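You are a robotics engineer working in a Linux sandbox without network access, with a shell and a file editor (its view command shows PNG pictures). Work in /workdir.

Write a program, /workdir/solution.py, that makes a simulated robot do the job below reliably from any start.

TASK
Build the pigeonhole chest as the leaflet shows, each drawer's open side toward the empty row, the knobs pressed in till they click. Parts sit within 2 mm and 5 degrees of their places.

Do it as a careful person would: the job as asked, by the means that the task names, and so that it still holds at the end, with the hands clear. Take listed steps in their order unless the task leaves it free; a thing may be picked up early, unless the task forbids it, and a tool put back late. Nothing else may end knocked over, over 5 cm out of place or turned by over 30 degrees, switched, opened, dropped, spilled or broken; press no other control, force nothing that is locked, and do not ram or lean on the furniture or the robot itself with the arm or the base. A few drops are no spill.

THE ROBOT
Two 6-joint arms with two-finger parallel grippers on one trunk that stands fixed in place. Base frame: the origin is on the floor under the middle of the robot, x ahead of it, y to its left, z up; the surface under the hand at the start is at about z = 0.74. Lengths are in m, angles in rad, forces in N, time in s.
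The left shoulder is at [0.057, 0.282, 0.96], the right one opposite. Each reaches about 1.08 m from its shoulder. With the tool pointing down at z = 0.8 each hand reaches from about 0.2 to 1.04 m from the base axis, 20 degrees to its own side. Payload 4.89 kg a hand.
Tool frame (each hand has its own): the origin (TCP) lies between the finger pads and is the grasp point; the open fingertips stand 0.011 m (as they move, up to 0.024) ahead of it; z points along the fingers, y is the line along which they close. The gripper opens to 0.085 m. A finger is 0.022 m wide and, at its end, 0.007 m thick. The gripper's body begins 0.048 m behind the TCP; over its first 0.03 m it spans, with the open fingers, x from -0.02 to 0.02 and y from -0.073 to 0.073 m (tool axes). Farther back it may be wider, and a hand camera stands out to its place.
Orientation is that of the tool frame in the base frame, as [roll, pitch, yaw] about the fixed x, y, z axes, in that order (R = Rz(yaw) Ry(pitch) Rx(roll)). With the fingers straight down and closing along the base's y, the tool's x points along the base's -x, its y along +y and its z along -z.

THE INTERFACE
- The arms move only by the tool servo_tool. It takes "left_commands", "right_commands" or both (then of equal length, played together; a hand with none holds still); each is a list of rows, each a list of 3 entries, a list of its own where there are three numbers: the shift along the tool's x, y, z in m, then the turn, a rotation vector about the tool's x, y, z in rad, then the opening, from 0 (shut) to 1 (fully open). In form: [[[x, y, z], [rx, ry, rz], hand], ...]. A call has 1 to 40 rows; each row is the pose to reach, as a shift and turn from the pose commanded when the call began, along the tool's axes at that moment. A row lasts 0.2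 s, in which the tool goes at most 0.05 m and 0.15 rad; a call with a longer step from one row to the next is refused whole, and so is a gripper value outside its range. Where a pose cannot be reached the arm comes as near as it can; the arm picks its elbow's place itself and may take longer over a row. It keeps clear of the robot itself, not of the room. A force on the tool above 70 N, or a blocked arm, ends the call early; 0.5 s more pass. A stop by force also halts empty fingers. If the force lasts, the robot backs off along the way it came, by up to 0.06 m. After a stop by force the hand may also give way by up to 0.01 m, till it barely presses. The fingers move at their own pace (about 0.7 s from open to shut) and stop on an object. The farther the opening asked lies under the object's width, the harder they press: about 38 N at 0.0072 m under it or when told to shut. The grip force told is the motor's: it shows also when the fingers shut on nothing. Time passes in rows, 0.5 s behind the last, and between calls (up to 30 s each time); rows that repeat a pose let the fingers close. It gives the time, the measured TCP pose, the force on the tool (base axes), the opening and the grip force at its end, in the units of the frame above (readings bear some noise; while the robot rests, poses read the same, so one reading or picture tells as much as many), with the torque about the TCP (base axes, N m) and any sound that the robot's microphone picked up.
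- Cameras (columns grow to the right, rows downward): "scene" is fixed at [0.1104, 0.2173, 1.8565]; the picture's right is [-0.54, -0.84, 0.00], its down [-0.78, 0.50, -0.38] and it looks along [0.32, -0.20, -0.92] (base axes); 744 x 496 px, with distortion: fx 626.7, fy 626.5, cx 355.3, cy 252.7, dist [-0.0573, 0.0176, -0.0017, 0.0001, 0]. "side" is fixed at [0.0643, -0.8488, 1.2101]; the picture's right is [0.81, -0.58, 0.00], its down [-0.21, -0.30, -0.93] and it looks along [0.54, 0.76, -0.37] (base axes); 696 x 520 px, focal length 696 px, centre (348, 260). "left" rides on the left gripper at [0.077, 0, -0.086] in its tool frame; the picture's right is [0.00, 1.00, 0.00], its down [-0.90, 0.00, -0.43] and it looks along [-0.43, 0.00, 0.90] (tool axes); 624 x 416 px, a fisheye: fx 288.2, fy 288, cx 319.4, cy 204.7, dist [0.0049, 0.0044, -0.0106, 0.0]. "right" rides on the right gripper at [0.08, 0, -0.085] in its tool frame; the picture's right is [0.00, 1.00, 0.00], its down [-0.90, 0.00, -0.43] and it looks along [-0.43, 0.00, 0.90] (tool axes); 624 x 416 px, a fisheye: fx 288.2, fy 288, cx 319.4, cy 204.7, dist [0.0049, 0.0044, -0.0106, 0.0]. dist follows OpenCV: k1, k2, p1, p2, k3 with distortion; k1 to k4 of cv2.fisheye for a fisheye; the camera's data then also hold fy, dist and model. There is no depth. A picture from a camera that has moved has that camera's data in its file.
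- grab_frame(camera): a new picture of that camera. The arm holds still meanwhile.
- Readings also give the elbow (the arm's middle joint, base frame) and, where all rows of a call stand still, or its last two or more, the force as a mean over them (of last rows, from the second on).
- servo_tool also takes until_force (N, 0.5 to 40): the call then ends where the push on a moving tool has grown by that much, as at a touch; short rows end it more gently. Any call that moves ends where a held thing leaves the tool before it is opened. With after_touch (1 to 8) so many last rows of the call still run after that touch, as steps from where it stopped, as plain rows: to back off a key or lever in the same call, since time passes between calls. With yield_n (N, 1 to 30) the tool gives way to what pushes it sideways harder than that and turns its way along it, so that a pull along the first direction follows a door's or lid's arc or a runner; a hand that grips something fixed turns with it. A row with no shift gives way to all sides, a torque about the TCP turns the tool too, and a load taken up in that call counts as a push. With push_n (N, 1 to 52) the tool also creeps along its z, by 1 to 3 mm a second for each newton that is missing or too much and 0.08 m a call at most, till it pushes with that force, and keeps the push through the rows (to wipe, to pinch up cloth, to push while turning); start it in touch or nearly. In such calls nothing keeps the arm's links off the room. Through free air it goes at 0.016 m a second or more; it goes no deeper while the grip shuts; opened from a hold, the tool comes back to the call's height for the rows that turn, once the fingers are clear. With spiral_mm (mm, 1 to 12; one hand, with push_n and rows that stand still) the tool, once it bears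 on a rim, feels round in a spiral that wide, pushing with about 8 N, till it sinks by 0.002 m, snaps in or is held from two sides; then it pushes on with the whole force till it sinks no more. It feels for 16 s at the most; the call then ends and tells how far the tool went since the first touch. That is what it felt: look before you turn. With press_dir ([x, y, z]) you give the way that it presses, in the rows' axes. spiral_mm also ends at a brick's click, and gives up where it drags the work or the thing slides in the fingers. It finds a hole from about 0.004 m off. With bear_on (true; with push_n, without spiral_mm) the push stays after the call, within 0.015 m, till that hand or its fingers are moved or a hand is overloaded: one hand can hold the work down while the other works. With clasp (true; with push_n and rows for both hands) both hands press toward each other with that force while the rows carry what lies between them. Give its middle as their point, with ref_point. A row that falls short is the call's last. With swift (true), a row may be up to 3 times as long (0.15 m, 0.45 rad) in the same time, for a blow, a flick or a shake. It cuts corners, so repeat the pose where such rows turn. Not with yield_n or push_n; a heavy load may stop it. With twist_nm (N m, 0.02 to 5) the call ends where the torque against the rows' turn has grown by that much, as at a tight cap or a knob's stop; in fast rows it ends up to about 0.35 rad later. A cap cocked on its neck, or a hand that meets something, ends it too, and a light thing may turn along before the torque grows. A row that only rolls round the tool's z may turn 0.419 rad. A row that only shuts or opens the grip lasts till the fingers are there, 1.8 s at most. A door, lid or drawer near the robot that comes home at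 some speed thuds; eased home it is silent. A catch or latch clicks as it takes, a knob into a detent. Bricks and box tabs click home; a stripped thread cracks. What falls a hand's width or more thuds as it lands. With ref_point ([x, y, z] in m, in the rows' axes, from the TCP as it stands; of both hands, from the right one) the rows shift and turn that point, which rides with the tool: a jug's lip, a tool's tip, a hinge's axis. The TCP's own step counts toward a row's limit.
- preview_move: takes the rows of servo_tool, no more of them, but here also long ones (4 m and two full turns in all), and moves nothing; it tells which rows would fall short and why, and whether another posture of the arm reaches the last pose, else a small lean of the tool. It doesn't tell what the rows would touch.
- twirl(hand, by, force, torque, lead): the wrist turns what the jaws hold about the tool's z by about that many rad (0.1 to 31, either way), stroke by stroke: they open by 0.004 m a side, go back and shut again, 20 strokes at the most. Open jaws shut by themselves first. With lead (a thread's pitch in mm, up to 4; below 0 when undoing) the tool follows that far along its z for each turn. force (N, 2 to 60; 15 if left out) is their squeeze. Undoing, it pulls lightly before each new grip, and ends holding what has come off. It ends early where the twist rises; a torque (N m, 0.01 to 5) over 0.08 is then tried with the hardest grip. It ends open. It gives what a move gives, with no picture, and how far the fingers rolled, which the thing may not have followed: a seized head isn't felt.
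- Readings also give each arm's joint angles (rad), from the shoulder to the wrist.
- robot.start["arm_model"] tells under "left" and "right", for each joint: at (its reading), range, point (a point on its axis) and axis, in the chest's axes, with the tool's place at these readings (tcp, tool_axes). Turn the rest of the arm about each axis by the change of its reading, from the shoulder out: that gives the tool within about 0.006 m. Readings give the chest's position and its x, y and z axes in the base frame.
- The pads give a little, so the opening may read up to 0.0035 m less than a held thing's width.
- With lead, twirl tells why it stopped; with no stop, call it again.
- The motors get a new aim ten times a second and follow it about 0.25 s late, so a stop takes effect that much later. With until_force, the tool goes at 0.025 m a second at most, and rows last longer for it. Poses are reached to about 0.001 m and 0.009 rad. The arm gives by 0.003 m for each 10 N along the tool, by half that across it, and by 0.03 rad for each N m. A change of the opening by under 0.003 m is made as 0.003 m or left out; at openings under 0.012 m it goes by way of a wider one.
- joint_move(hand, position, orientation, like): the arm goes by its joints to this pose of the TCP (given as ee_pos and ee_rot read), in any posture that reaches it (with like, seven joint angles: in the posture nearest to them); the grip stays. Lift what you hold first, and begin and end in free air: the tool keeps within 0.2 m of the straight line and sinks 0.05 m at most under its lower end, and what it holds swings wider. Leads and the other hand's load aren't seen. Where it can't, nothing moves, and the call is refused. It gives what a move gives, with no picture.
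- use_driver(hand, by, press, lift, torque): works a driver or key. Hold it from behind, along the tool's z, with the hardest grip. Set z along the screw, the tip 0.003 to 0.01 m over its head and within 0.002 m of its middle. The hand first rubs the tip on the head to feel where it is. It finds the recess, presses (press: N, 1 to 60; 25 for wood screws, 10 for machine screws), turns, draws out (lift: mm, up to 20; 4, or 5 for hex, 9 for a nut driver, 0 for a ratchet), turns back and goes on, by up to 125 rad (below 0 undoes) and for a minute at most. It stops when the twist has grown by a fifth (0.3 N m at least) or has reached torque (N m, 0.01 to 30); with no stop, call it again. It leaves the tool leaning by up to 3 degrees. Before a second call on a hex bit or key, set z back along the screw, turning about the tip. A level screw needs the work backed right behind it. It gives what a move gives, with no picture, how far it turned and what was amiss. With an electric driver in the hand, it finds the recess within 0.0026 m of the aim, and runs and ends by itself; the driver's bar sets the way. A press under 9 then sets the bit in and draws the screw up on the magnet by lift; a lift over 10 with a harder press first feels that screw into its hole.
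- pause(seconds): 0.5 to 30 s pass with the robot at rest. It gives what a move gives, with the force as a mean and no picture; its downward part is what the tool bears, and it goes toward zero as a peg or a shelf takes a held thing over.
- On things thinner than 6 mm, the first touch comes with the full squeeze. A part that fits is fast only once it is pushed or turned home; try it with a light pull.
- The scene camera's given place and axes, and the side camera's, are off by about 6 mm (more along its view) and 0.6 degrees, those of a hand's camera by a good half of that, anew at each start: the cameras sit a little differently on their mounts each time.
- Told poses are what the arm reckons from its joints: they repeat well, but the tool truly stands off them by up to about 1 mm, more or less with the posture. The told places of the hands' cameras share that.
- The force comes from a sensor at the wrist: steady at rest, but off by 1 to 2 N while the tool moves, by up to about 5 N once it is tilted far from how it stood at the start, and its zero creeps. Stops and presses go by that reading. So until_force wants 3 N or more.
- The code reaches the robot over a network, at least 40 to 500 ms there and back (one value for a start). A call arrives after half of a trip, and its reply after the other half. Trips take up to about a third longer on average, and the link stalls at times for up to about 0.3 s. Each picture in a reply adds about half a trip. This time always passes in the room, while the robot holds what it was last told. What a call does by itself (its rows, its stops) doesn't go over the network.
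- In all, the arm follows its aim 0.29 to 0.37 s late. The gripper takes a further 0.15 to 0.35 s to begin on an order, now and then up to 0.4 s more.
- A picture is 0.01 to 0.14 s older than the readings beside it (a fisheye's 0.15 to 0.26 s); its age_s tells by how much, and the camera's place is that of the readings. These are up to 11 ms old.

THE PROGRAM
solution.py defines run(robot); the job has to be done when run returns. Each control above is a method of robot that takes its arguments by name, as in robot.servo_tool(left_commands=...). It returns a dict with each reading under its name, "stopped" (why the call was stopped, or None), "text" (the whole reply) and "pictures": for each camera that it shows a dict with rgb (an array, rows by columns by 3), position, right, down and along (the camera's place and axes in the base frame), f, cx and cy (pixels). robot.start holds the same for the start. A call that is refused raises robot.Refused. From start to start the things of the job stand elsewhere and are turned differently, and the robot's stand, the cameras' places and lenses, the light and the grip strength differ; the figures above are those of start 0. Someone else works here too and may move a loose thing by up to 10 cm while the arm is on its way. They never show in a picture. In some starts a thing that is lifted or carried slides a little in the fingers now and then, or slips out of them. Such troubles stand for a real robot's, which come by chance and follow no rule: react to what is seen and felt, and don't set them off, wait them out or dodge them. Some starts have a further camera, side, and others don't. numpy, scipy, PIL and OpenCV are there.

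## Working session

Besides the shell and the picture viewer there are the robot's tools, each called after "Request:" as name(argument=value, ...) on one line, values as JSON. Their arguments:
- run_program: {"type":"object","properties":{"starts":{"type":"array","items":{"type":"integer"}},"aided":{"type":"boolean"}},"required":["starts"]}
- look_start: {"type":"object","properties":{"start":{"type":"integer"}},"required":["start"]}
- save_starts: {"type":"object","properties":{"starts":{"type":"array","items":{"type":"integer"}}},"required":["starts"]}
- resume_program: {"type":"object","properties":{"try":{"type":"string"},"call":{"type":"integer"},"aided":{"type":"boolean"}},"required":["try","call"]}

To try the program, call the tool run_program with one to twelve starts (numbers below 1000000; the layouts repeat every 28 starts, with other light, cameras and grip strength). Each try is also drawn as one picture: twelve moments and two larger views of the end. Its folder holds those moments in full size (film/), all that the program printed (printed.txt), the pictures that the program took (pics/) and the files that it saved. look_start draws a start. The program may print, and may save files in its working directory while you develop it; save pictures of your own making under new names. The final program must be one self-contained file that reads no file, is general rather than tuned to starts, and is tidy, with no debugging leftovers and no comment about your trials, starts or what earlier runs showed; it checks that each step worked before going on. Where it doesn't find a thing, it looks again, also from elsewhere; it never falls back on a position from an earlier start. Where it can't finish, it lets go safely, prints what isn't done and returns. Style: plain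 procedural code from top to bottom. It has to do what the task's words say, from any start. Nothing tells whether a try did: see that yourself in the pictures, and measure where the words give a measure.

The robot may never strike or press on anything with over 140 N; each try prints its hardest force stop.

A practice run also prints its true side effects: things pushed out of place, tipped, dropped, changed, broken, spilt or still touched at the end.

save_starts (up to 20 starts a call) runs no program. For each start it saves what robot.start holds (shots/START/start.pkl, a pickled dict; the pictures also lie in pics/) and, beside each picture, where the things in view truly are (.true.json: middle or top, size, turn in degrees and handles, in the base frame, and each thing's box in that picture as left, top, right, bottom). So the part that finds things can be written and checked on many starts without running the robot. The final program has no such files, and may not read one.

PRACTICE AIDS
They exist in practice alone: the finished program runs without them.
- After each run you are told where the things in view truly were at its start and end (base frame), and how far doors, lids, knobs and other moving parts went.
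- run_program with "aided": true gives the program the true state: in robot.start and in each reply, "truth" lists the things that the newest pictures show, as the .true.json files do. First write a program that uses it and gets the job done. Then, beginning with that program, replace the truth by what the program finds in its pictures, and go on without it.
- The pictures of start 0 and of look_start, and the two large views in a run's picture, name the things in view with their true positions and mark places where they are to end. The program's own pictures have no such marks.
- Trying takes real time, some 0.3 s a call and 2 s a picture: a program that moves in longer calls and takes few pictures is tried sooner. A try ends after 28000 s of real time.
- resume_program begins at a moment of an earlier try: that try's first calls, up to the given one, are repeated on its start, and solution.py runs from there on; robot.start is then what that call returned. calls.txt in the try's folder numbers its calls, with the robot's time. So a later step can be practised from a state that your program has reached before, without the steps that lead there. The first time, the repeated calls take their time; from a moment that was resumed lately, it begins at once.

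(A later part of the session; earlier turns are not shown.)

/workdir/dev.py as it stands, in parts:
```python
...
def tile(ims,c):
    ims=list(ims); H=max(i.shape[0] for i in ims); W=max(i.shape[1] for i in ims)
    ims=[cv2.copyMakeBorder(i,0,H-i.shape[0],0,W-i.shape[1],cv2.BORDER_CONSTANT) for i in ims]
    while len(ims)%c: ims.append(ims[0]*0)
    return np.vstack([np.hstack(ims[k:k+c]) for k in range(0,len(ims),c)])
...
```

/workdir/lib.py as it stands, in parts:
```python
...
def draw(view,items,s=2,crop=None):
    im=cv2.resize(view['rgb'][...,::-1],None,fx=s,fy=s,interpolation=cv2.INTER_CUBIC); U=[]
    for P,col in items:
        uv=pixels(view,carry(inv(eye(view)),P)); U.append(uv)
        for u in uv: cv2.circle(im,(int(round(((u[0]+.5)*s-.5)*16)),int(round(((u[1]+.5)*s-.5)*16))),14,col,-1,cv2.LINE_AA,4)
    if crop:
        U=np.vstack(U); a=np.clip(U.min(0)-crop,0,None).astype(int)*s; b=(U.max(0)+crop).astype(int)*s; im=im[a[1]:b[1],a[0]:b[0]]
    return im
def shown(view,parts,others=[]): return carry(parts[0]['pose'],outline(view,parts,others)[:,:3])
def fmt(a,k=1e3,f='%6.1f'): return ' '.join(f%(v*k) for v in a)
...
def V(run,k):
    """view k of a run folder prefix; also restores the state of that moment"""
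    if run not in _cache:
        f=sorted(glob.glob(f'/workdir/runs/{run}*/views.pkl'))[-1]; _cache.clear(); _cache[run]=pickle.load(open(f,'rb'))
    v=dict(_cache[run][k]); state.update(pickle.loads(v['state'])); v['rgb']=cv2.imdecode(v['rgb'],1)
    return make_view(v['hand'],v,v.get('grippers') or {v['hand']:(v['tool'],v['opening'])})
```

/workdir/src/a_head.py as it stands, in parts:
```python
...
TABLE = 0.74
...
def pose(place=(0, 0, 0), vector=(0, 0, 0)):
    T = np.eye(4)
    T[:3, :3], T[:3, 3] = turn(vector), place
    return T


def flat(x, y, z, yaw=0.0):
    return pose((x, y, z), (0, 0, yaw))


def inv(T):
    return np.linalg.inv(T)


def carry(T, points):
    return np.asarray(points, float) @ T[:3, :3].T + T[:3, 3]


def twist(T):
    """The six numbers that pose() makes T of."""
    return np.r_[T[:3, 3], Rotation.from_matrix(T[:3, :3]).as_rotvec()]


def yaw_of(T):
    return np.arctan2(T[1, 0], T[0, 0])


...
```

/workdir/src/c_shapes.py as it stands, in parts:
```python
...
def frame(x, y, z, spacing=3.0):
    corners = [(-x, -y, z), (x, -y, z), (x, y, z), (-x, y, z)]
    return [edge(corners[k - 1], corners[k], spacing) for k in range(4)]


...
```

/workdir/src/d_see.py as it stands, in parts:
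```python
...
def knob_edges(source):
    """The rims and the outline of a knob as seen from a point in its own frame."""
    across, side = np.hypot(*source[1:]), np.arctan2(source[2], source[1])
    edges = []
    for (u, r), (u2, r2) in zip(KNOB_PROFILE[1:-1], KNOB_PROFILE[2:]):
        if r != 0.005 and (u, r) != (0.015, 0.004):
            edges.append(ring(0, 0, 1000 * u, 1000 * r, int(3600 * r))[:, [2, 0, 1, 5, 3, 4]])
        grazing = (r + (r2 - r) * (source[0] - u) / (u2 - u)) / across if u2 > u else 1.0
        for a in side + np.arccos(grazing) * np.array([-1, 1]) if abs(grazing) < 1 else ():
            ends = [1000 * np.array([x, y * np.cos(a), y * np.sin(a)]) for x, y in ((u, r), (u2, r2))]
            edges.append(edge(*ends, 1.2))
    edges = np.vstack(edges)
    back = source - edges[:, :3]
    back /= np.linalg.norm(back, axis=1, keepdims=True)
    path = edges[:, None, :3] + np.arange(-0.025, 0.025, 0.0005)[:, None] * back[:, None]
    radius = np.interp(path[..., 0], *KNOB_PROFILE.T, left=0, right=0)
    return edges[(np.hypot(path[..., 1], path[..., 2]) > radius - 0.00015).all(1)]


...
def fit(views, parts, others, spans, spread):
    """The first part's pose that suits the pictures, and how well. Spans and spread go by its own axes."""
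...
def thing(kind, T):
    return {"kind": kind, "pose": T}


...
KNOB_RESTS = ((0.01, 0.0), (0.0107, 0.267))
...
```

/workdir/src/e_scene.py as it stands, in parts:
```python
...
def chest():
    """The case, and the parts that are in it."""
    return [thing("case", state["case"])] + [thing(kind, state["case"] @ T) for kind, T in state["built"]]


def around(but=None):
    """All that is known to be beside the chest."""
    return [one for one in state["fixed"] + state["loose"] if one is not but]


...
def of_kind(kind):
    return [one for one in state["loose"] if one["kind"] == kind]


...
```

Request:
run_program(starts=[0,3])

```text
start 0: the program ran to its end; ended at 549 s after 174 calls; force stops 0; side effects: pigeon upright1 is still touched; picture: runs/014_start0/film.png
truly, at the start (base frame, m): pigeonhole case middle [0.596, 0.06, 0.782], turned -89.0 degrees; slotted shelf middle [0.56, 0.32, 0.781], turned -90.0 degrees; slotted shelf middle [0.6, 0.32, 0.781], turned -90.0 degrees; slotted upright middle [0.64, 0.32, 0.781], turned -90.0 degrees; slotted upright middle [0.68, 0.32, 0.781], turned -90.0 degrees; small drawer middle [0.636, -0.28, 0.775], turned -167.0 degrees; small drawer middle [0.547, -0.129, 0.775], turned -122.0 degrees; small drawer middle [0.445, -0.122, 0.775], turned -35.0 degrees; small drawer middle [0.673, -0.124, 0.775], turned 108.0 degrees; small drawer middle [0.537, -0.316, 0.775], turned -178.0 degrees; small drawer middle [0.717, -0.413, 0.775], turned 95.0 degrees; edge strip middle [0.45, 0.085, 0.745], turned -96.0 degrees; edge strip middle [0.441, -0.3, 0.745], turned -89.0 degrees; maple knob middle [0.384, 0.161, 0.75], turned -52.0 degrees; maple knob middle [0.509, 0.426, 0.75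], turned -63.0 degrees; maple knob middle [0.396, 0.217, 0.75], turned -83.0 degrees
truly, at the end (base frame, m): pigeonhole case middle [0.596, 0.059, 0.782], turned -89.0 degrees; slotted shelf middle [0.624, 0.06, 0.781], turned 91.0 degrees; slotted shelf middle [0.568, 0.059, 0.781], turned 91.0 degrees; slotted upright middle [0.597, 0.028, 0.781], turned -179.0 degrees; slotted upright middle [0.595, 0.091, 0.863], turned -179.0 degrees; small drawer middle [0.636, -0.28, 0.775], turned -167.0 degrees; small drawer middle [0.547, -0.129, 0.775], turned -122.0 degrees; small drawer middle [0.445, -0.122, 0.775], turned -35.0 degrees; small drawer middle [0.673, -0.124, 0.775], turned 108.0 degrees; small drawer middle [0.537, -0.316, 0.775], turned -178.0 degrees; small drawer middle [0.717, -0.413, 0.775], turned 95.0 degrees; edge strip middle [0.45, 0.085, 0.745], turned -96.0 degrees; edge strip middle [0.441, -0.3, 0.745], turned -89.0 degrees; maple knob middle [0.384, 0.161, 0.75], turned -52.0 degrees; maple knob middle [0.509, 0.426, 0.75], turned -63.0 degrees; maple knob middle [0.396, 0.217, 0.75], turned -83.0 degrees
CRASH

start 3: the program ran to its end; ended at 1242 s after 487 calls; force stops 0; side effects: pigeon knob0 is still touched; picture: runs/014_start3/film.png
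truly, at the start (base frame, m): pigeonhole case middle [0.675, -0.05, 0.782], turned -90.0 degrees; slotted shelf middle [0.66, 0.22, 0.781], turned -90.0 degrees; slotted shelf middle [0.7, 0.22, 0.781], turned -90.0 degrees; slotted upright middle [0.74, 0.22, 0.781], turned -90.0 degrees; slotted upright middle [0.78, 0.22, 0.781], turned -90.0 degrees; small drawer middle [0.785, -0.296, 0.775], turned 88.0 degrees; small drawer middle [0.611, -0.328, 0.775], turned -6.0 degrees; small drawer middle [0.59, -0.535, 0.775], turned 96.0 degrees; small drawer middle [0.884, -0.412, 0.775], turned -39.0 degrees; small drawer middle [0.637, -0.43, 0.775], turned 122.0 degrees; small drawer middle [0.686, -0.55, 0.775], turned -10.0 degrees; edge strip middle [0.54, -0.049, 0.745], turned -94.0 degrees; edge strip middle [0.642, -0.222, 0.745], turned -3.0 degrees; maple knob middle [0.488, -0.052, 0.75], turned 87.0 degrees; maple knob middle [0.772, 0.086, 0.75], turned 162.0 degrees; maple knob middle [0.649, 0.094, 0.75], turned 80.0 degrees
truly, at the end (base frame, m): pigeonhole case middle [0.675, -0.05, 0.782], turned -90.0 degrees; slotted shelf middle [0.703, -0.05, 0.781], turned -90.0 degrees; slotted shelf middle [0.647, -0.05, 0.781], turned -90.0 degrees; slotted upright middle [0.675, -0.081, 0.781], turned 0.0 degrees; slotted upright middle [0.675, -0.018, 0.781], turned 0.0 degrees; small drawer middle [0.675, 0.012, 0.781], turned -90.0 degrees; small drawer middle [0.676, -0.05, 0.781], turned -90.0 degrees; small drawer middle [0.731, 0.012, 0.781], turned -90.0 degrees; small drawer middle [0.675, -0.112, 0.781], turned -90.0 degrees; small drawer middle [0.732, -0.049, 0.781], turned -90.0 degrees; small drawer middle [0.732, -0.112, 0.781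], turned -90.0 degrees; edge strip middle [0.585, -0.05, 0.821], turned -90.0 degrees; edge strip middle [0.765, -0.049, 0.821], turned 90.0 degrees; maple knob middle [0.732, -0.05, 0.845], turned 143.0 degrees; maple knob middle [0.772, 0.086, 0.75], turned 162.0 degrees; maple knob middle [0.649, 0.094, 0.75], turned 80.0 degrees
CRASH
```

```bash
cd /workdir; grep -v " case \|in hand\| off \|before" runs/014_start0/log.txt | cut -c1-150 | tail -32; echo; grep -v " case \|in hand\| off \|before\|jiggled" runs/014_start3/log.txt | sed 's/in row [0-9]* (.* hand): the force on the tool changed by as[ a-z]*//' | cut -c1-130 | sed -n '30,200p'
```

```text
 363 v45 down upright STOP in row 3 (left hand): the force on the tool changed by as much 0.002074 [0.80 -0.10 1.00] [-0.02 0.06 0.02]
 373 v45 down upright STOP in row 3 (left hand): the force on the tool changed by as much 0.002074 [1.00 -0.10 0.30] [-0.01 0.07 0.01]
 402 v49 jiggled [0.00 -0.70 -0.70] [-0.10 0.03 -0.07]
 404 v49 entered None 0.062 [0.60 -0.50 -0.50] [-0.01 0.04 -0.04]
 404 v51 OFF upright [-0.7 0.0 61.6 0.2 8.5 6.6] [0.6 0.0 -0.0 0.8 -11.1 -0.9]
 412 v51 down upright STOP in row 33 (left hand): the force on the tool changed by as muc 0.002824 [0.20 0.50 0.10] [-0.10 -0.06 0.00]
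 423 v51 down upright STOP in row 3 (left hand): the force on the tool changed by as much 0.003024 [0.90 -0.20 0.70] [-0.04 0.04 -0.02]
 433 v51 down upright STOP in row 3 (left hand): the force on the tool changed by as much 0.003024 [1.60 -0.50 0.40] [0.01 0.07 -0.02]
 443 v51 down upright STOP in row 3 (left hand): the force on the tool changed by as much 0.003024 [1.00 0.20 0.50] [-0.06 0.05 0.02]
 454 v51 down upright STOP in row 3 (left hand): the force on the tool changed by as much 0.003024 [1.60 -0.10 0.50] [-0.07 0.07 0.02]
 482 v55 jiggled [0.70 -0.10 -0.10] [0.00 0.09 0.00]
 485 v55 entered None 0.062 [0.10 0.00 -0.40] [-0.01 0.02 0.01]
 485 v57 OFF upright [-1.1 -0.1 61.4 -2.6 11.2 4.5] [0.4 0.0 -0.5 0.7 -7.8 0.2]
 493 v57 down upright STOP in row 33 (left hand): the force on the tool changed by as muc 0.002559 [1.00 -0.60 0.60] [0.04 0.09 0.00]
 503 v57 down upright STOP in row 3 (left hand): the force on the tool changed by as much 0.002559 [1.10 0.00 0.20] [-0.06 0.02 -0.07]
 514 v57 down upright STOP in row 3 (left hand): the force on the tool changed by as much 0.002559 [1.10 -0.10 0.50] [-0.06 0.03 -0.07]
 524 v57 down upright STOP in row 3 (left hand): the force on the tool changed by as much 0.002559 [1.00 0.00 0.10] [-0.03 0.05 0.02]
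 534 v57 down upright STOP in row 3 (left hand): the force on the tool changed by as much 0.002459 [1.40 -0.20 0.10] [-0.05 0.08 0.01]
 549 v57 CRASH
Traceback (most recent call last):
  File "solution.py", line 1414, in run
    _run(robot)
    ~~~~^^^^^^^
  File "solution.py", line 1383, in run
    fit_part(kind, slots)
    ~~~~~~~~^^^^^^^^^^^^^
  File "solution.py", line 1341, in fit_part
    put_in(hand, kind, grasp(hand, one, grip), slot)
    ~~~~~~^^^^^^^^^^^^^^^^^^^^^^^^^^^^^^^^^^^^^^^^^^
  File "solution.py", line 1300, in put_in
    raise GiveUp("the part would not go in")
<run_path>.GiveUp: the part would not go in

 370 v52 closed 0.018 26.5 [-0.20 0.80 0.80]
 400 v56 entered None 0.001 [-0.60 -0.10 -0.60] [0.01 -0.02 -0.01]
 400 v58 OFF strip [-0.0 0.1 1.4 -0.6 1.8 -0.1] [-0.1 0.2 0.9 -0.0 9.3 -2.0]
 403 v58 down strip STOP -0.0009475 [-0.20 0.80 0.10] [-0.24 0.00 0.02]
 407 v58 drag right [-85.0 0.0 0.0 0.0 0.0 -0.0]
 423 v59 hover strip 0.7981 [1.7 0.1 -0.0 0.3 -0.3 3.9]
 435 v59 dragged [-1.00 3.50 6.20]
 440 v60 found strip 1 [(0.65, 0.534, -0.132), (0.3, 0.438, 0.061)]
 440 v60 PLAN strip right 3.184 [0.53 -0.13 0.74 0.00 0.00 1.49] [-0.07 0.00 0.03 0.00 3.14 0.00]
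 447 v61 hover strip 0.7808 [-0.2 0.3 0.1 -0.0 -1.1 0.3]
 455 v61 closed 0.018 25.8 [-0.20 0.50 0.20]
 456 v61 MISHAP the part slipped out of the fingers
 472 v64 found strip 1 [(0.75, 0.534, -0.133)]
 472 v64 PLAN strip right 3.182 [0.53 -0.13 0.74 -0.00 -0.00 1.50] [-0.07 0.00 0.03 0.00 3.14 0.00]
 478 v65 hover strip 0.8594 [-0.5 0.4 0.1 -0.0 -0.9 1.2]
 486 v65 closed 0.018 25.9 [-0.30 0.10 0.40]
 512 v69 entered None 0.001 [-0.40 0.80 0.40] [-0.07 -0.08 0.03]
 512 v71 OFF strip [-0.5 0.4 1.3 4.4 2.0 3.3] [-0.2 0.1 0.4 0.2 -1.0 1.3]
 516 v71 down strip STOP 0.000791 [-0.30 0.70 0.60] [0.01 -0.07 0.04]
 529 v72 openness 1 True 0.769 0.05324254
 529 v72 PLAN drawer right 3.785 [0.59 -0.53 0.74 0.00 0.00 1.69] [-0.00 -0.00 0.07 -2.22 2.22 0.00]
 538 v73 hover drawer 0.9146 [-0.2 -0.5 -0.2 0.0 -0.1 3.9]
 546 v73 closed 0.0548 25.6 [-0.50 0.50 0.20]
 577 v77 entered None 0.062 [0.00 0.40 -0.30] [-0.08 -0.02 0.03]
 577 v79 OFF drawer [-0.3 0.2 62.3 -2.2 -0.2 2.0] [0.1 0.0 -0.1 0.2 -0.8 -0.7]
 584 v79 down drawer None 0.018 [0.20 0.70 0.00] [-0.13 0.03 0.04]
 596 v79 pressed STOP -0.1629 [0.30 0.90 0.80]
 606 v80 openness 1 True 0.853 0.1272062
 606 v80 PLAN drawer right 3.853 [0.64 -0.43 0.74 0.00 0.00 2.13] [-0.00 -0.00 0.07 -2.22 2.22 0.00]
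 614 v81 hover drawer 0.9339 [-0.4 -0.6 -0.1 0.3 -0.1 4.5]
 623 v81 closed 0.0552 25.6 [0.30 0.50 1.00]
 654 v85 entered None 0.062 [0.20 0.80 0.20] [-0.13 0.02 0.06]
 654 v87 OFF drawer [-0.7 -0.1 62.0 2.4 3.5 -4.1] [-0.0 -0.3 0.1 -2.5 -0.2 -1.5]
 661 v87 down drawer None 0.018 [-0.10 1.10 0.40] [-0.19 -0.02 0.02]
 672 v87 pressed STOP -0.163 [-0.20 0.80 1.10]
 681 v88 openness -1 True 0.8603 0.030629724
 687 v89 openness -1 True 0.8289 0.085442305
 687 v89 PLAN drawer right 3.958 [0.69 -0.55 0.74 -0.00 0.00 -0.17] [-0.00 -0.00 0.07 -2.22 2.22 0.00]
 696 v90 hover drawer 0.7574 [-0.3 -0.7 0.1 -0.2 -0.1 -8.4]
 705 v90 closed 0.0548 26 [-0.20 0.40 0.60]
 734 v94 entered None 0.062 [-0.20 0.90 -0.20] [-0.14 -0.03 0.03]
 734 v96 OFF drawer [0.4 0.4 62.5 -0.5 -5.9 7.4] [-0.0 -0.0 0.1 0.2 -0.2 0.8]
 740 v96 down drawer None 0.018 [-0.50 0.30 0.50] [-0.09 -0.02 0.03]
 752 v96 pressed STOP -0.2629 [-0.40 1.10 0.70]
 753 v96 PLAN drawer right 3.728 [0.78 -0.30 0.74 0.00 0.00 1.54] [-0.00 0.00 0.07 2.22 2.22 -0.00]
 761 v97 hover drawer 0.8964 [0.1 -0.5 -0.2 0.2 0.1 0.9]
 769 v97 closed 0.0548 25.9 [0.20 1.10 0.30]
 800 v101 entered None 0.062 [0.40 1.10 0.40] [-0.17 0.05 0.03]
 800 v103 OFF drawer [0.2 0.6 62.2 3.6 -3.9 8.0] [0.0 -0.3 0.2 -4.6 -0.1 2.5]
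 807 v103 down drawer None 0.018 [-0.10 1.30 0.50] [-0.23 -0.01 0.04]
 823 v103 pressed STOP -0.2629 [0.10 1.20 1.30]
 832 v104 openness 1 True 0.8255 1.0103068
 832 v104 PLAN drawer right 4.019 [0.61 -0.33 0.74 0.00 -0.00 -0.10] [-0.00 -0.00 0.07 -2.22 2.22 0.00]
 836 v105 hover drawer 0.8077 [-0.1 0.7 0.0 0.1 0.3 1.3]
 844 v105 closed 0.0552 26.2 [0.20 0.50 0.60]
 873 v109 entered None 0.062 [0.00 1.00 0.40] [-0.16 0.00 0.05]
 873 v111 OFF drawer [0.8 -0.1 62.5 -3.3 -9.1 -1.1] [-0.0 0.2 0.4 5.8 -0.2 1.8]
 880 v111 down drawer None 0.018 [0.10 0.90 0.10] [-0.16 0.00 0.02]
 891 v111 pressed STOP -0.1628 [0.20 0.90 1.90]
 901 v112 openness 1 True 0.8536 1.6412709
 901 v112 PLAN drawer right 4.028 [0.88 -0.41 0.74 -0.00 -0.00 -0.67] [-0.00 -0.00 0.07 -2.22 2.22 0.00]
 905 v113 hover drawer 0.8706 [-0.2 0.8 0.0 0.2 -0.0 0.8]
 912 v113 closed 0.0552 26 [0.00 0.90 0.80]
 947 v121 entered None 0.062 [-0.10 0.90 0.80] [-0.16 -0.01 0.04]
 947 v123 OFF drawer [0.1 0.3 63.0 -0.6 -15.0 0.1] [0.0 0.8 0.9 16.3 -0.3 -0.0]
 954 v123 down drawer None 0.018 [0.10 0.80 0.90] [-0.16 0.01 0.05]
 965 v123 pressed STOP -0.06291 [-0.20 0.90 1.70]
 967 v123 PLAN knob left 3.549 [0.54 0.36 0.75 0.01 -0.01 1.89] [-0.01 0.00 0.02 2.85 -0.00 1.32]
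 978 v124 hover knob 0.5281 [0.1 -0.2 -0.2 0.3 9.9 26.7]
 986 v124 closed 0.0199 26.3 [-0.70 0.00 -0.30]
1021 v132 entered STOP 0.008223 [0.20 1.50 1.20] [-0.29 -0.09 -0.10]
1021 v134 OFF knob [-0.6 0.3 7.3 -6.7 47.0 -0.6] [-0.0 -0.2 -0.2 -0.7 -19.8 14.6]
1043 v138 entered None 0.0005 [-0.30 3.60 0.50] [-0.31 -0.07 -0.20]
1043 v140 OFF knob [-0.7 -0.1 1.2 -9.0 21.3 3.3] [-0.4 -0.2 -0.1 -1.7 -41.6 9.2]
1047 v140 down knob STOP 0.0009237 [-0.20 3.50 1.30] [-0.31 -0.08 -0.22]
1054 v140 SOUND ['heard: snap']
1060 v140 pressed None -1.963 [-3.30 3.20 22.60]
1062 v140 PLAN knob left 3.51 [0.49 -0.06 0.75 -0.01 0.01 1.50] [-0.01 0.00 0.02 2.85 -0.00 1.32]
1071 v141 hover knob 0.4323 [1.3 -0.2 0.1 4.2 237.8 31.2]
1071 v141 MISHAP the part is not where it was
1093 v144 found knob 1 [(0.58, 0.488, -0.06), (0.48, 0.497, 0.147), (0.41, 0.639, 0.171)]
1093 v144 PLAN knob left 3.512 [0.49 -0.06 0.75 -0.01 0.01 1.53] [-0.01 0.00 0.02 2.85 -0.00 1.32]
1106 v145 hover knob 0.5358 [-0.9 0.9 -0.4 -0.1 -23.8 -22.6]
1114 v145 closed 0.0199 25.3 [-0.10 1.60 -1.30]
1147 v151 entered None 0.0005 [-0.60 3.10 2.00] [-0.31 -0.13 -0.16]
1215 v169 entered None 0.0005 [-0.50 2.80 3.80] [-0.23 -0.07 -0.20]
1237 v175 entered None 0.0005 [-0.90 3.90 1.00] [-0.32 -0.15 -0.18]
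1241 v177 CRASH
Traceback (most recent call last):
  File "solution.py", line 1414, in run
    _run(robot)
    ~~~~^^^^^^^
  File "solution.py", line 1383, in run
    fit_part(kind, slots)
    ~~~~~~~~^^^^^^^^^^^^^
  File "solution.py", line 1341, in fit_part
    put_in(hand, kind, grasp(hand, one, grip), slot)
    ~~~~~~^^^^^^^^^^^^^^^^^^^^^^^^^^^^^^^^^^^^^^^^^^
  File "solution.py", line 1300, in put_in
    raise GiveUp("the part would not go in")
<run_path>.GiveUp: the part would not go in
```

```bash
cd /workdir && sed -n '/PLAN upright/,$p' runs/014_start0/log.txt | sed 's/in row [0-9]* (.* hand): the force on the tool changed by as[ a-z]*//' | cut -c1-120 | head -48; grep "down " runs/014_start[03]/log.txt | grep "shelf\|upright" | sed 's/in row [0-9]* (.* hand): the force on the tool changed by as[ a-z]*//' | cut -c1-90 | awk 'NR<4||/start3/'; sed -n '/ v124 closed/,/ v153 /p' runs/014_start3/log.txt | cut -c1-110 | grep "case\|hand\|off"; cat > t14.py <<'E'
from lib import *
run=sys.argv[1]; ims=[]
for k in map(int,sys.argv[2:]):
    v=V(run,k); im=draw(v,[(shown(v,chest(),around())[::2],(0,0,255))],1); cv2.putText(im,str(k),(5,20),0,0.7,(0,255,255),2); ims.append(im)
cv2.imwrite('v/a.png',tile(ims,3 if len(ims)>4 else 2))
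E
python t14.py 014_start3 124 131 132 141 150 151
```

```text
 224 v31 PLAN upright left 4.036 [0.64 0.32 0.74 0.00 0.00 -1.57] [0.00 -0.00 0.07 -3.14 0.00 0.00]
 235 v32 hover upright 0.8575 [0.4 -0.2 0.1 0.0 0.3 2.2]
 243 v32 closed 0.0061 36.6 [1.50 0.30 0.00]
 253 v34 case 0.7616 [0.2 -0.3 -1.4 0.5 -1.1 -2.9]
 253 v34 case 0.854 [-0.3 -0.3 0.1 0.6 2.8 3.7]
 253 v34   in hand 0.5881 [-0.2 0.6 -1.5 -0.0 -5.9 -2.8 -1.0] [127, 186]
 253 v34 off [0.1 1.3 18.9 0.1 -3.6 3.6]
 255 v36 case 0.6648 [0.3 0.3 -1.1 0.3 0.5 -5.1]
 255 v36 case 0.8168 [-0.5 -0.2 0.0 0.5 2.9 5.5]
 255 v36   in hand 0.5783 [0.0 0.1 0.3 -0.1 -0.2 -0.7 -7.9] [147, 184]
 255 v36 off [0.6 -0.0 -0.7 0.4 -4.0 4.0]
 258 v36 before [0.60 -0.10 -0.20] [-0.01 0.09 0.01]
 266 v36 jiggled [0.50 -0.20 -0.60] [0.02 0.07 0.02]
 269 v36 entered None 0.062 [0.50 0.60 -0.30] [-0.09 0.08 0.01]
 269 v38 case 0.7062 [0.7 0.1 -1.4 0.2 -2.1 -3.9]
 269 v38 case 0.8188 [-0.3 -0.3 -0.1 0.0 2.8 3.5]
 269 v38   in hand 0.5998 [-0.1 -0.0 -0.2 -0.3 -0.1 0.3 -8.7] [149, 170]
 269 v38 OFF upright [0.7 -0.0 62.5 1.7 -5.5 2.0] [-0.1 0.0 0.2 -0.3 0.1 -0.3]
 278 v38 down upright STOP -0.0005943 [0.10 0.10 -0.10] [0.00 0.03 0.00]
 282 v38 PLAN upright left 4.042 [0.68 0.32 0.74 0.00 0.00 -1.57] [0.00 -0.00 0.07 -3.14 0.00 0.00]
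 290 v39 hover upright 0.9204 [0.2 -0.4 0.0 0.0 0.2 2.5]
 297 v39 closed 0.0061 36.6 [0.50 0.40 0.20]
 307 v41 case 0.7623 [0.6 0.5 -1.9 2.1 -2.9 -4.2]
 307 v41 case 0.8542 [-0.6 -0.0 0.0 -0.1 0.1 5.1]
 307 v41   in hand 0.525 [0.4 0.5 -3.5 0.5 14.6 -2.7 -24.2] [124, 191]
 307 v41   in hand 0.525 [0.4 0.5 -3.5 0.5 14.6 -2.7 -24.2] [124, 191]
 307 v41   in hand 0.5217 [0.4 0.5 -3.5 0.4 14.3 -2.6 -23.8] [124, 191]
 307 v41 off [-2.3 0.3 20.3 -3.9 16.2 1.1]
 310 v43 case 0.7442 [0.7 -0.1 -1.8 1.4 -2.8 -4.6]
 310 v43 case 0.8543 [-0.7 0.0 0.1 -0.3 0.3 4.0]
 310 v43   in hand 0.5324 [0.0 0.0 -0.5 0.3 -0.1 -0.7 -26.4] [140, 186]
 310 v43   in hand 0.5324 [0.0 0.0 -0.5 0.3 -0.1 -0.7 -26.4] [140, 186]
 310 v43   in hand 0.5324 [0.0 0.0 -0.5 0.3 -0.1 -0.7 -26.4] [140, 186]
 310 v43 off [-0.3 -0.2 0.4 -0.6 3.7 2.1]
 312 v43 before [0.60 0.20 -0.40] [-0.03 0.07 0.00]
 321 v43 jiggled [0.20 -0.20 -0.30] [0.00 0.04 0.00]
 324 v43 entered None 0.062 [0.40 0.00 -0.80] [-0.04 0.04 0.00]
 324 v45 case 0.7344 [0.8 -0.1 -1.7 1.4 -2.8 -3.9]
 324 v45 case 0.8435 [-0.7 0.4 -0.0 0.5 0.4 3.4]
 324 v45   in hand 0.492 [0.2 0.0 0.3 0.1 7.9 -0.3 -24.3] [137, 169]
 324 v45   in hand 0.492 [0.2 0.0 0.3 0.1 7.9 -0.3 -24.3] [137, 169]
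 324 v45   in hand 0.492 [0.2 0.0 0.3 0.1 7.9 -0.3 -24.3] [137, 169]
 324 v45 OFF upright [-0.3 0.1 62.1 3.1 6.1 3.9] [0.6 -0.0 -0.3 0.1 -7.9 0.3]
 329 v45 down upright STOP 0.03497 [0.30 -0.10 -0.60] [-0.01 0.11 0.01]
 342 v45 down upright STOP 0.002274 [0.20 0.10 0.10] [-0.06 0.03 0.00]
 353 v45 down upright STOP 0.002074 [1.00 -0.40 0.60] [-0.03 0.01 -0.06]
 363 v45 down upright STOP 0.002074 [0.80 -0.10 1.00] [-0.02 0.06 0.02]
 373 v45 down upright STOP 0.002074 [1.00 -0.10 0.30] [-0.01 0.07 0.01]
runs/014_start0/log.txt: 158 v22 down shelf STOP -7.308e-05 [0.60 0.00 0.50] [-0.02 0.08 0
runs/014_start0/log.txt: 220 v31 down shelf STOP -0.0003202 [-0.40 0.20 0.40] [-0.13 0.01 
runs/014_start0/log.txt: 278 v38 down upright STOP -0.0005943 [0.10 0.10 -0.10] [0.00 0.03
runs/014_start3/log.txt: 171 v26 down shelf None -0.003 [-0.60 0.60 3.20] [-0.07 -0.04 -0.
runs/014_start3/log.txt: 229 v35 down shelf None -0.003 [-0.40 1.10 2.90] [-0.06 0.08 -0.0
runs/014_start3/log.txt: 286 v42 down upright STOP 2.9e-05 [-0.20 0.20 0.60] [-0.01 -0.03 
runs/014_start3/log.txt: 348 v51 down upright STOP -0.0001202 [-0.40 0.30 0.10] [-0.02 -0.
 997 v126 case 0.7025 [0.5 -0.0 -0.6 5.2 -0.7 -2.2]
 997 v126 case 0.7307 [0.4 -0.2 -0.7 3.2 -3.0 -10.6]
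 997 v126   in hand 0.5978 [0.6 0.4 -0.7 3.2 -43.9 -4.2 -0.6] [67, 33]
 997 v126 off [-0.1 3.0 19.1 -5.3 -39.6 16.7]
1001 v128 case 0.705 [-0.1 0.1 -0.5 4.8 -1.9 9.8]
1001 v128 case 0.7462 [0.3 -0.5 -0.7 2.1 -3.4 -12.9]
1001 v128   in hand 0.5717 [-0.0 -0.2 0.5 -6.5 -56.7 5.7 -0.3] [69, 27]
1001 v128 off [0.9 -0.3 -0.1 12.8 -58.1 2.4]
1004 v130 case 0.7029 [-0.4 0.5 -0.5 4.7 -1.5 13.1]
1004 v130 case 0.7458 [0.5 -0.5 -0.7 2.4 -3.1 -10.0]
1004 v130   in hand 0.5532 [0.5 0.0 0.3 3.2 -46.6 -1.9 -0.1] [68, 28]
1004 v130 off [1.3 0.1 -0.2 -8.7 -49.7 -0.2]
1007 v132 case 0.6994 [-0.5 0.6 -0.5 4.9 -1.4 10.0]
1007 v132 case 0.751 [0.4 -0.3 -0.7 1.4 -2.8 -9.5]
1007 v132   in hand 0.6562 [-0.4 -0.0 -0.4 -5.0 31.8 3.7 -0.6] [68, 27]
1007 v132 off [-0.9 0.6 0.4 8.6 35.7 -1.3]
1021 v132 entered STOP in row 5 (left hand): the force on the tool changed by as much 0.008223 [0.20 1.50 1.20
1021 v134 case 0.7005 [-0.3 0.3 -0.6 4.7 -1.6 9.5]
1021 v134 case 0.7624 [0.2 -0.4 -0.6 1.7 -2.7 -10.7]
1021 v134   in hand 0.6145 [-0.2 0.2 -0.0 11.7 19.8 -8.8 -0.7] [62, 21]
1025 v136 case 0.7043 [-0.3 0.4 -0.6 5.2 -1.2 10.6]
1025 v136 case 0.7409 [0.3 -0.3 -0.5 1.8 -2.5 -9.5]
1025 v136   in hand 0.3974 [-0.2 0.1 -1.0 0.1 153.6 -1.7 -0.1] [70, 26]
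1025 v136   in hand 0.3974 [-0.2 0.1 -1.0 0.1 153.6 -1.7 -0.1] [70, 26]
1025 v136   in hand 0.3974 [-0.2 0.1 -1.0 0.1 153.6 -1.7 -0.1] [70, 26]
1025 v136 off [-4.3 0.3 11.5 -7.9 201.4 0.5]
1028 v138 case 0.7025 [-0.3 0.3 -0.6 4.9 -1.8 9.6]
1028 v138 case 0.6849 [0.3 -0.3 -0.6 3.8 -2.7 -10.3]
1028 v138   in hand 0.4396 [0.3 -0.0 0.3 -0.6 -24.1 1.0 -0.5] [68, 26]
1028 v138   in hand 0.4396 [0.3 -0.0 0.3 -0.6 -24.1 1.0 -0.5] [68, 26]
1028 v138   in hand 0.4396 [0.3 -0.0 0.3 -0.6 -24.1 1.0 -0.5] [68, 26]
1028 v138 off [0.2 -0.6 -0.1 -0.3 -19.2 1.7]
1043 v140 case 0.686 [-0.3 0.4 -0.9 5.6 -1.5 10.2]
1043 v140 case 0.642 [0.2 -0.7 -0.7 2.9 -2.2 -10.2]
1043 v140   in hand 0.716 [-0.4 0.2 -0.3 5.9 41.6 -7.2 -0.2] [60, 21]
1047 v140 down knob STOP in row 2 (left hand): the force on the tool changed by as much 0.0009237 [-0.20 3.50 
1084 v142 case 0.6721 [-0.7 0.9 0.2 2.1 -0.5 11.9]
1126 v147 case 0.7517 [0.7 -0.6 -0.6 5.2 -2.9 -2.5]
1126 v147 case 0.5669 [0.3 0.2 -1.0 4.5 -2.4 -7.0]
1126 v147   in hand 0.4465 [-0.1 0.2 -0.5 -0.5 53.4 -1.2 -0.2] [67, 33]
1126 v147   in hand 0.4465 [-0.1 0.2 -0.5 -0.5 53.4 -1.2 -0.2] [67, 33]
1126 v147   in hand 0.4465 [-0.1 0.2 -0.5 -0.5 53.4 -1.2 -0.2] [67, 33]
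1126 v147 off [-1.3 2.3 17.5 2.9 60.9 4.4]
1129 v149 case 0.7282 [-0.2 -0.2 -0.7 5.7 -4.0 5.4]
1129 v149 case 0.5038 [-0.3 0.1 -0.9 3.4 -1.7 -8.1]
1129 v149   in hand 0.6038 [0.8 0.0 -0.1 4.7 -49.0 -4.0 -0.4] [66, 33]
1129 v149 off [-0.3 -0.7 -0.1 -7.8 -53.4 6.1]
1132 v151 case 0.7442 [0.4 -0.1 -0.7 5.7 -3.9 8.1]
1132 v151 case 0.5239 [-0.3 -0.2 -0.9 4.3 -2.4 -6.8]
1132 v151   in hand 0.5599 [-0.2 -0.1 -0.0 -0.3 15.2 0.5 -0.3] [67, 26]
1132 v151 off [0.3 -0.1 -0.3 0.7 20.2 -2.7]
1147 v153 case 0.7342 [0.2 0.2 -0.8 5.5 -4.1 6.9]
```

View /workdir/v/a.png

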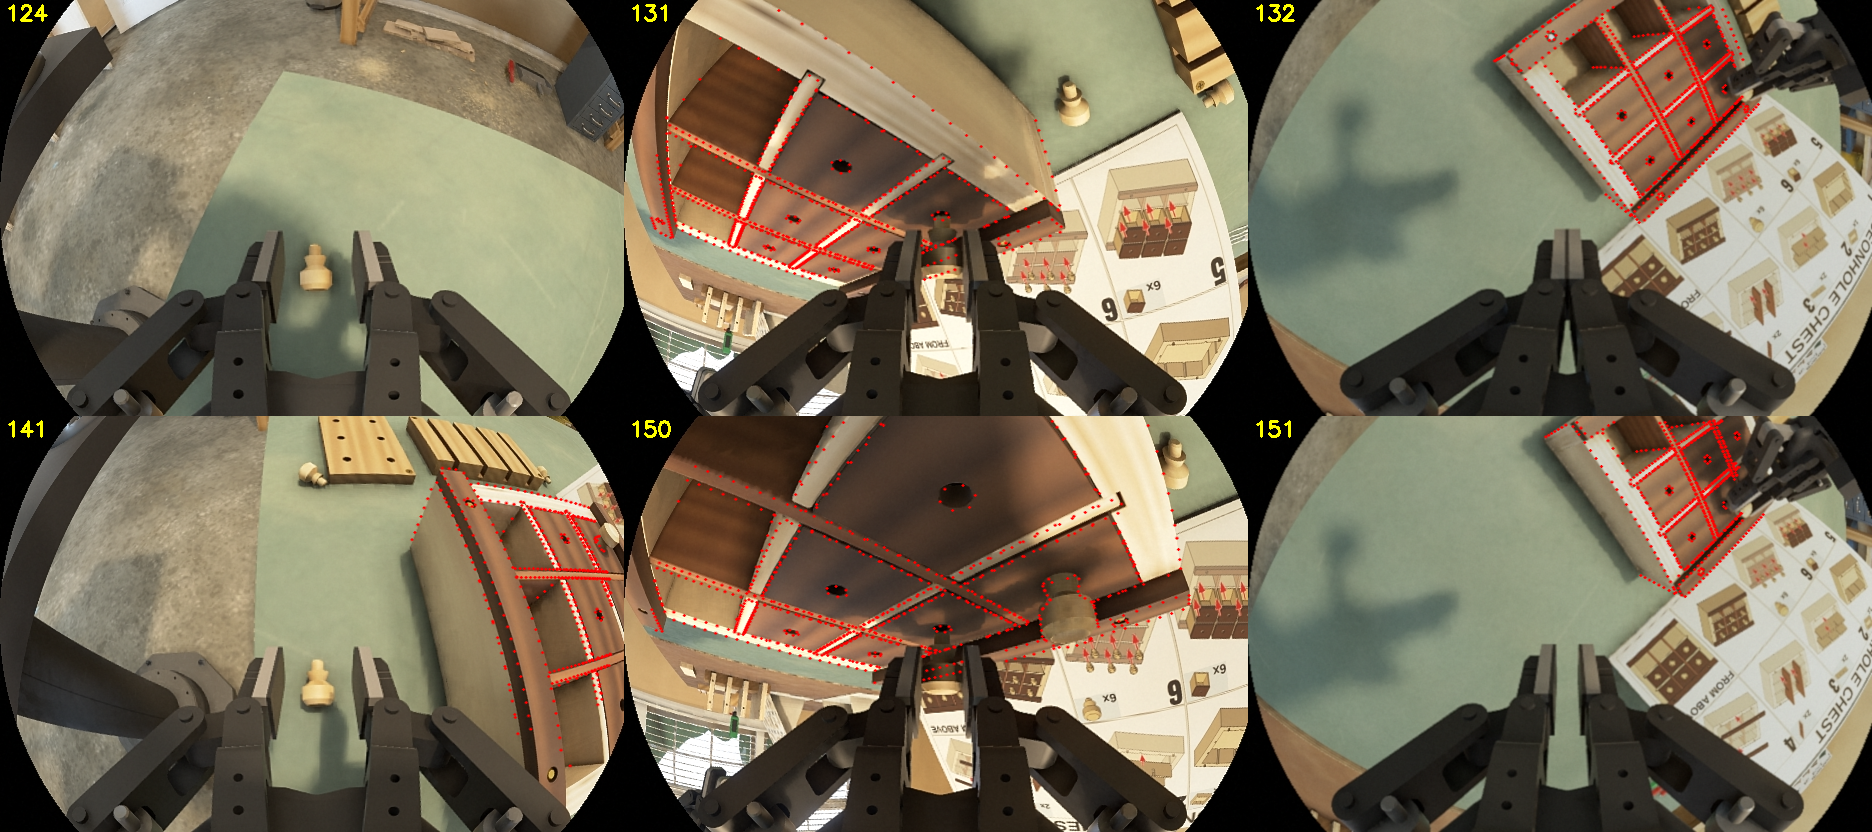

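```bash
cd /workdir && python - <<'E'
from lib import *
ims=[]
for run,k,c in (('014_start0',41,(0,0,624,416)),('014_start3',131,(250,170,390,290)),('014_start3',150,(250,170,390,290)),('014_start3',132,(480,20,620,140))):
    v=V(run,k); im=v['rgb'][c[1]:c[3],c[0]:c[2],::-1]; s=624/im.shape[1]
    im=cv2.resize(im,None,fx=s,fy=s,interpolation=cv2.INTER_CUBIC)
    if s>2: im=(255*(im/255.)**0.6).astype(np.uint8)
    ims.append(im)
cv2.imwrite('v/a.png',tile(ims,2))
E
```

```text
(no output)
```

View /workdir/v/a.png

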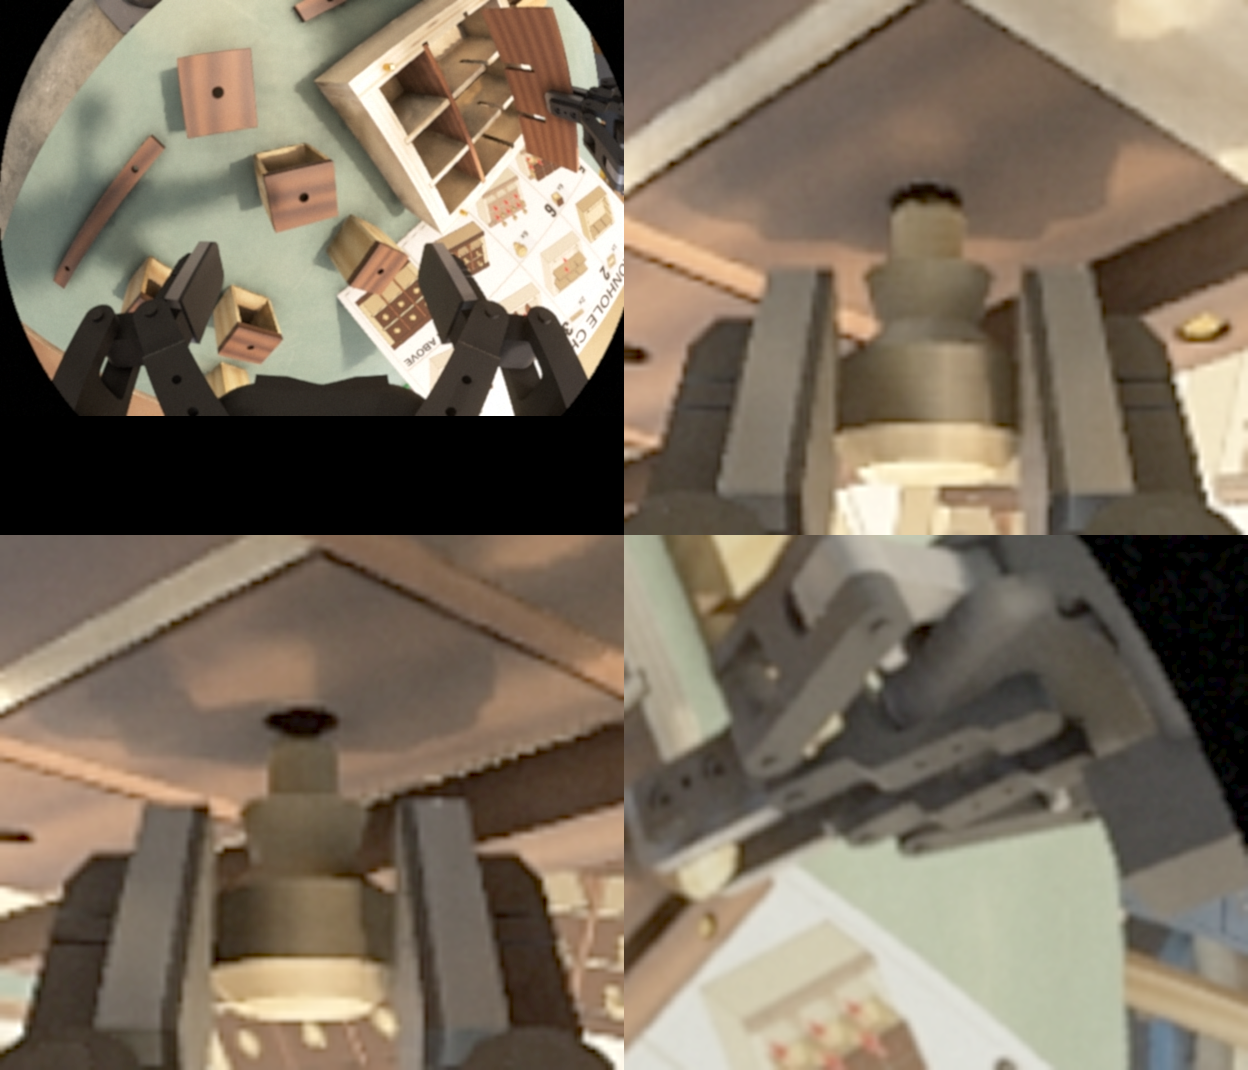

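```bash
cd /workdir && cat > t15.py <<'E'
from lib import *
ims=[]
for run,k in (('014_start3',124),('014_start3',141),('014_start3',145)):
    v=V(run,k); tip=carry(v['tool'],(0,0,0.02))-(0,0,0.05)
    one=min(of_kind('knob'),key=lambda o:np.linalg.norm(o['pose'][:3,3]-tip))
    for z,dip in KNOB_RESTS:
        S=flat(*one['pose'][:2,3],TABLE+z,yaw_of(one['pose']))@pose(vector=(0,dip,0))
        T,q=fit([v],[thing('knob',S)],[],(0.004,0.004,0,0,0,0.2),(0.01,0.01,0.0005,0.001,0.03,0.2))
        T,q=fit([v],[thing('knob',T)],[],np.zeros(6),(0.01,0.01,0.0005,0.001,0.03,0.2))
        print(k,dip,q,fmt(twist(inv(S)@T)))
        im=draw(v,[(shown(v,[thing('knob',T)]),(0,0,255))],8,crop=8); ims.append(im)
cv2.imwrite('v/a.png',tile(ims[::2]+ims[1::2],3))
E
python t15.py
```

```text
124 0.0 0.5280898809432983    0.1   -0.2   -0.3    0.0   -5.8   26.7
124 0.267 0.532608687877655    0.4   -0.2   -0.3    0.2  -22.2   33.2
141 0.0 0.4157303273677826    1.7   -0.1   -0.4    0.0   -0.6    8.9
141 0.267 0.464201956987381    1.5   -0.2   -0.4    0.2  -21.5   32.2
145 0.0 0.535835325717926   -0.9    0.9   -0.5   -0.1  -15.5  -22.6
145 0.267 0.42222222685813904   -0.3    0.9   -0.3   -0.1  -20.7  -17.1
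```

View /workdir/v/a.png

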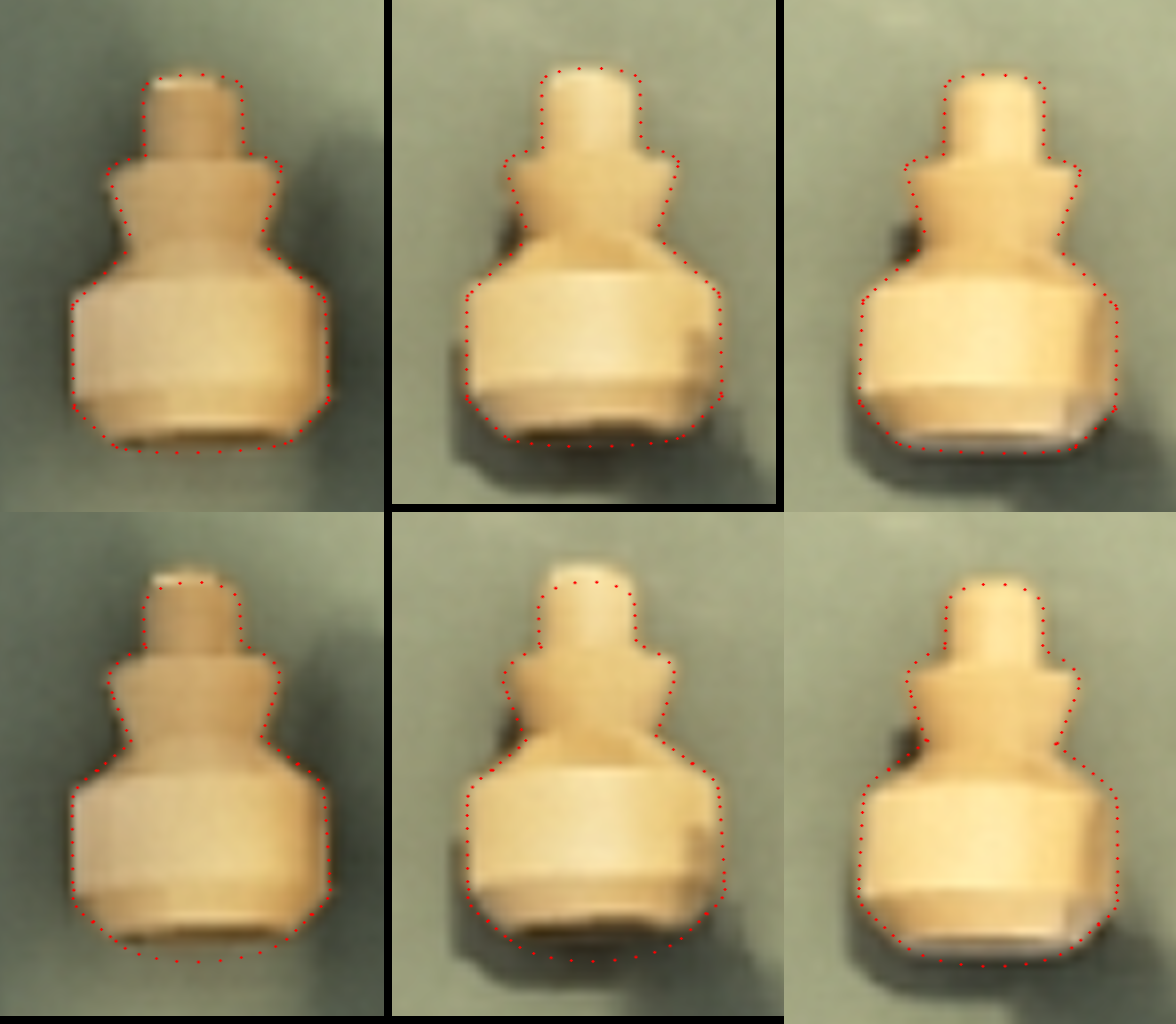

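```bash
cd /workdir && python - <<'E'
p='src/d_see.py'; s=open(p).read()
s=s.replace('''    """The rims and the outline of a knob as seen from a point in its own frame."""''','''    """The outline of a knob as seen from a point in its own frame and, from near by, its rims too."""''')
s=s.replace('''    path = edges[:, None, :3] + np.arange(-0.025, 0.025, 0.0005)[:, None] * back[:, None]''','''    behind = 0.025 if np.linalg.norm(source) > 0.21 else 0.0
    path = edges[:, None, :3] + np.arange(-behind, 0.025, 0.0005)[:, None] * back[:, None]''')
open(p,'w').write(s)
E
python t15.py
```

```text
124 0.0 0.5522295832633972    0.2   -0.2   -0.3   -0.1   17.7   30.1
124 0.267 0.488252729177475   -0.7   -0.3   -0.1    0.9  -90.6   33.8
141 0.0 0.5037593841552734    1.6   -0.1   -0.4   -0.0   15.9   18.8
141 0.267 0.45326200127601624    0.8   -0.1   -0.0    0.6 -131.1   32.8
145 0.0 0.5639097690582275   -0.8    0.9   -0.5    0.0   13.9  -18.7
145 0.267 0.2822163999080658   -0.3    0.9   -0.3   -0.1  -19.6  -16.3
```

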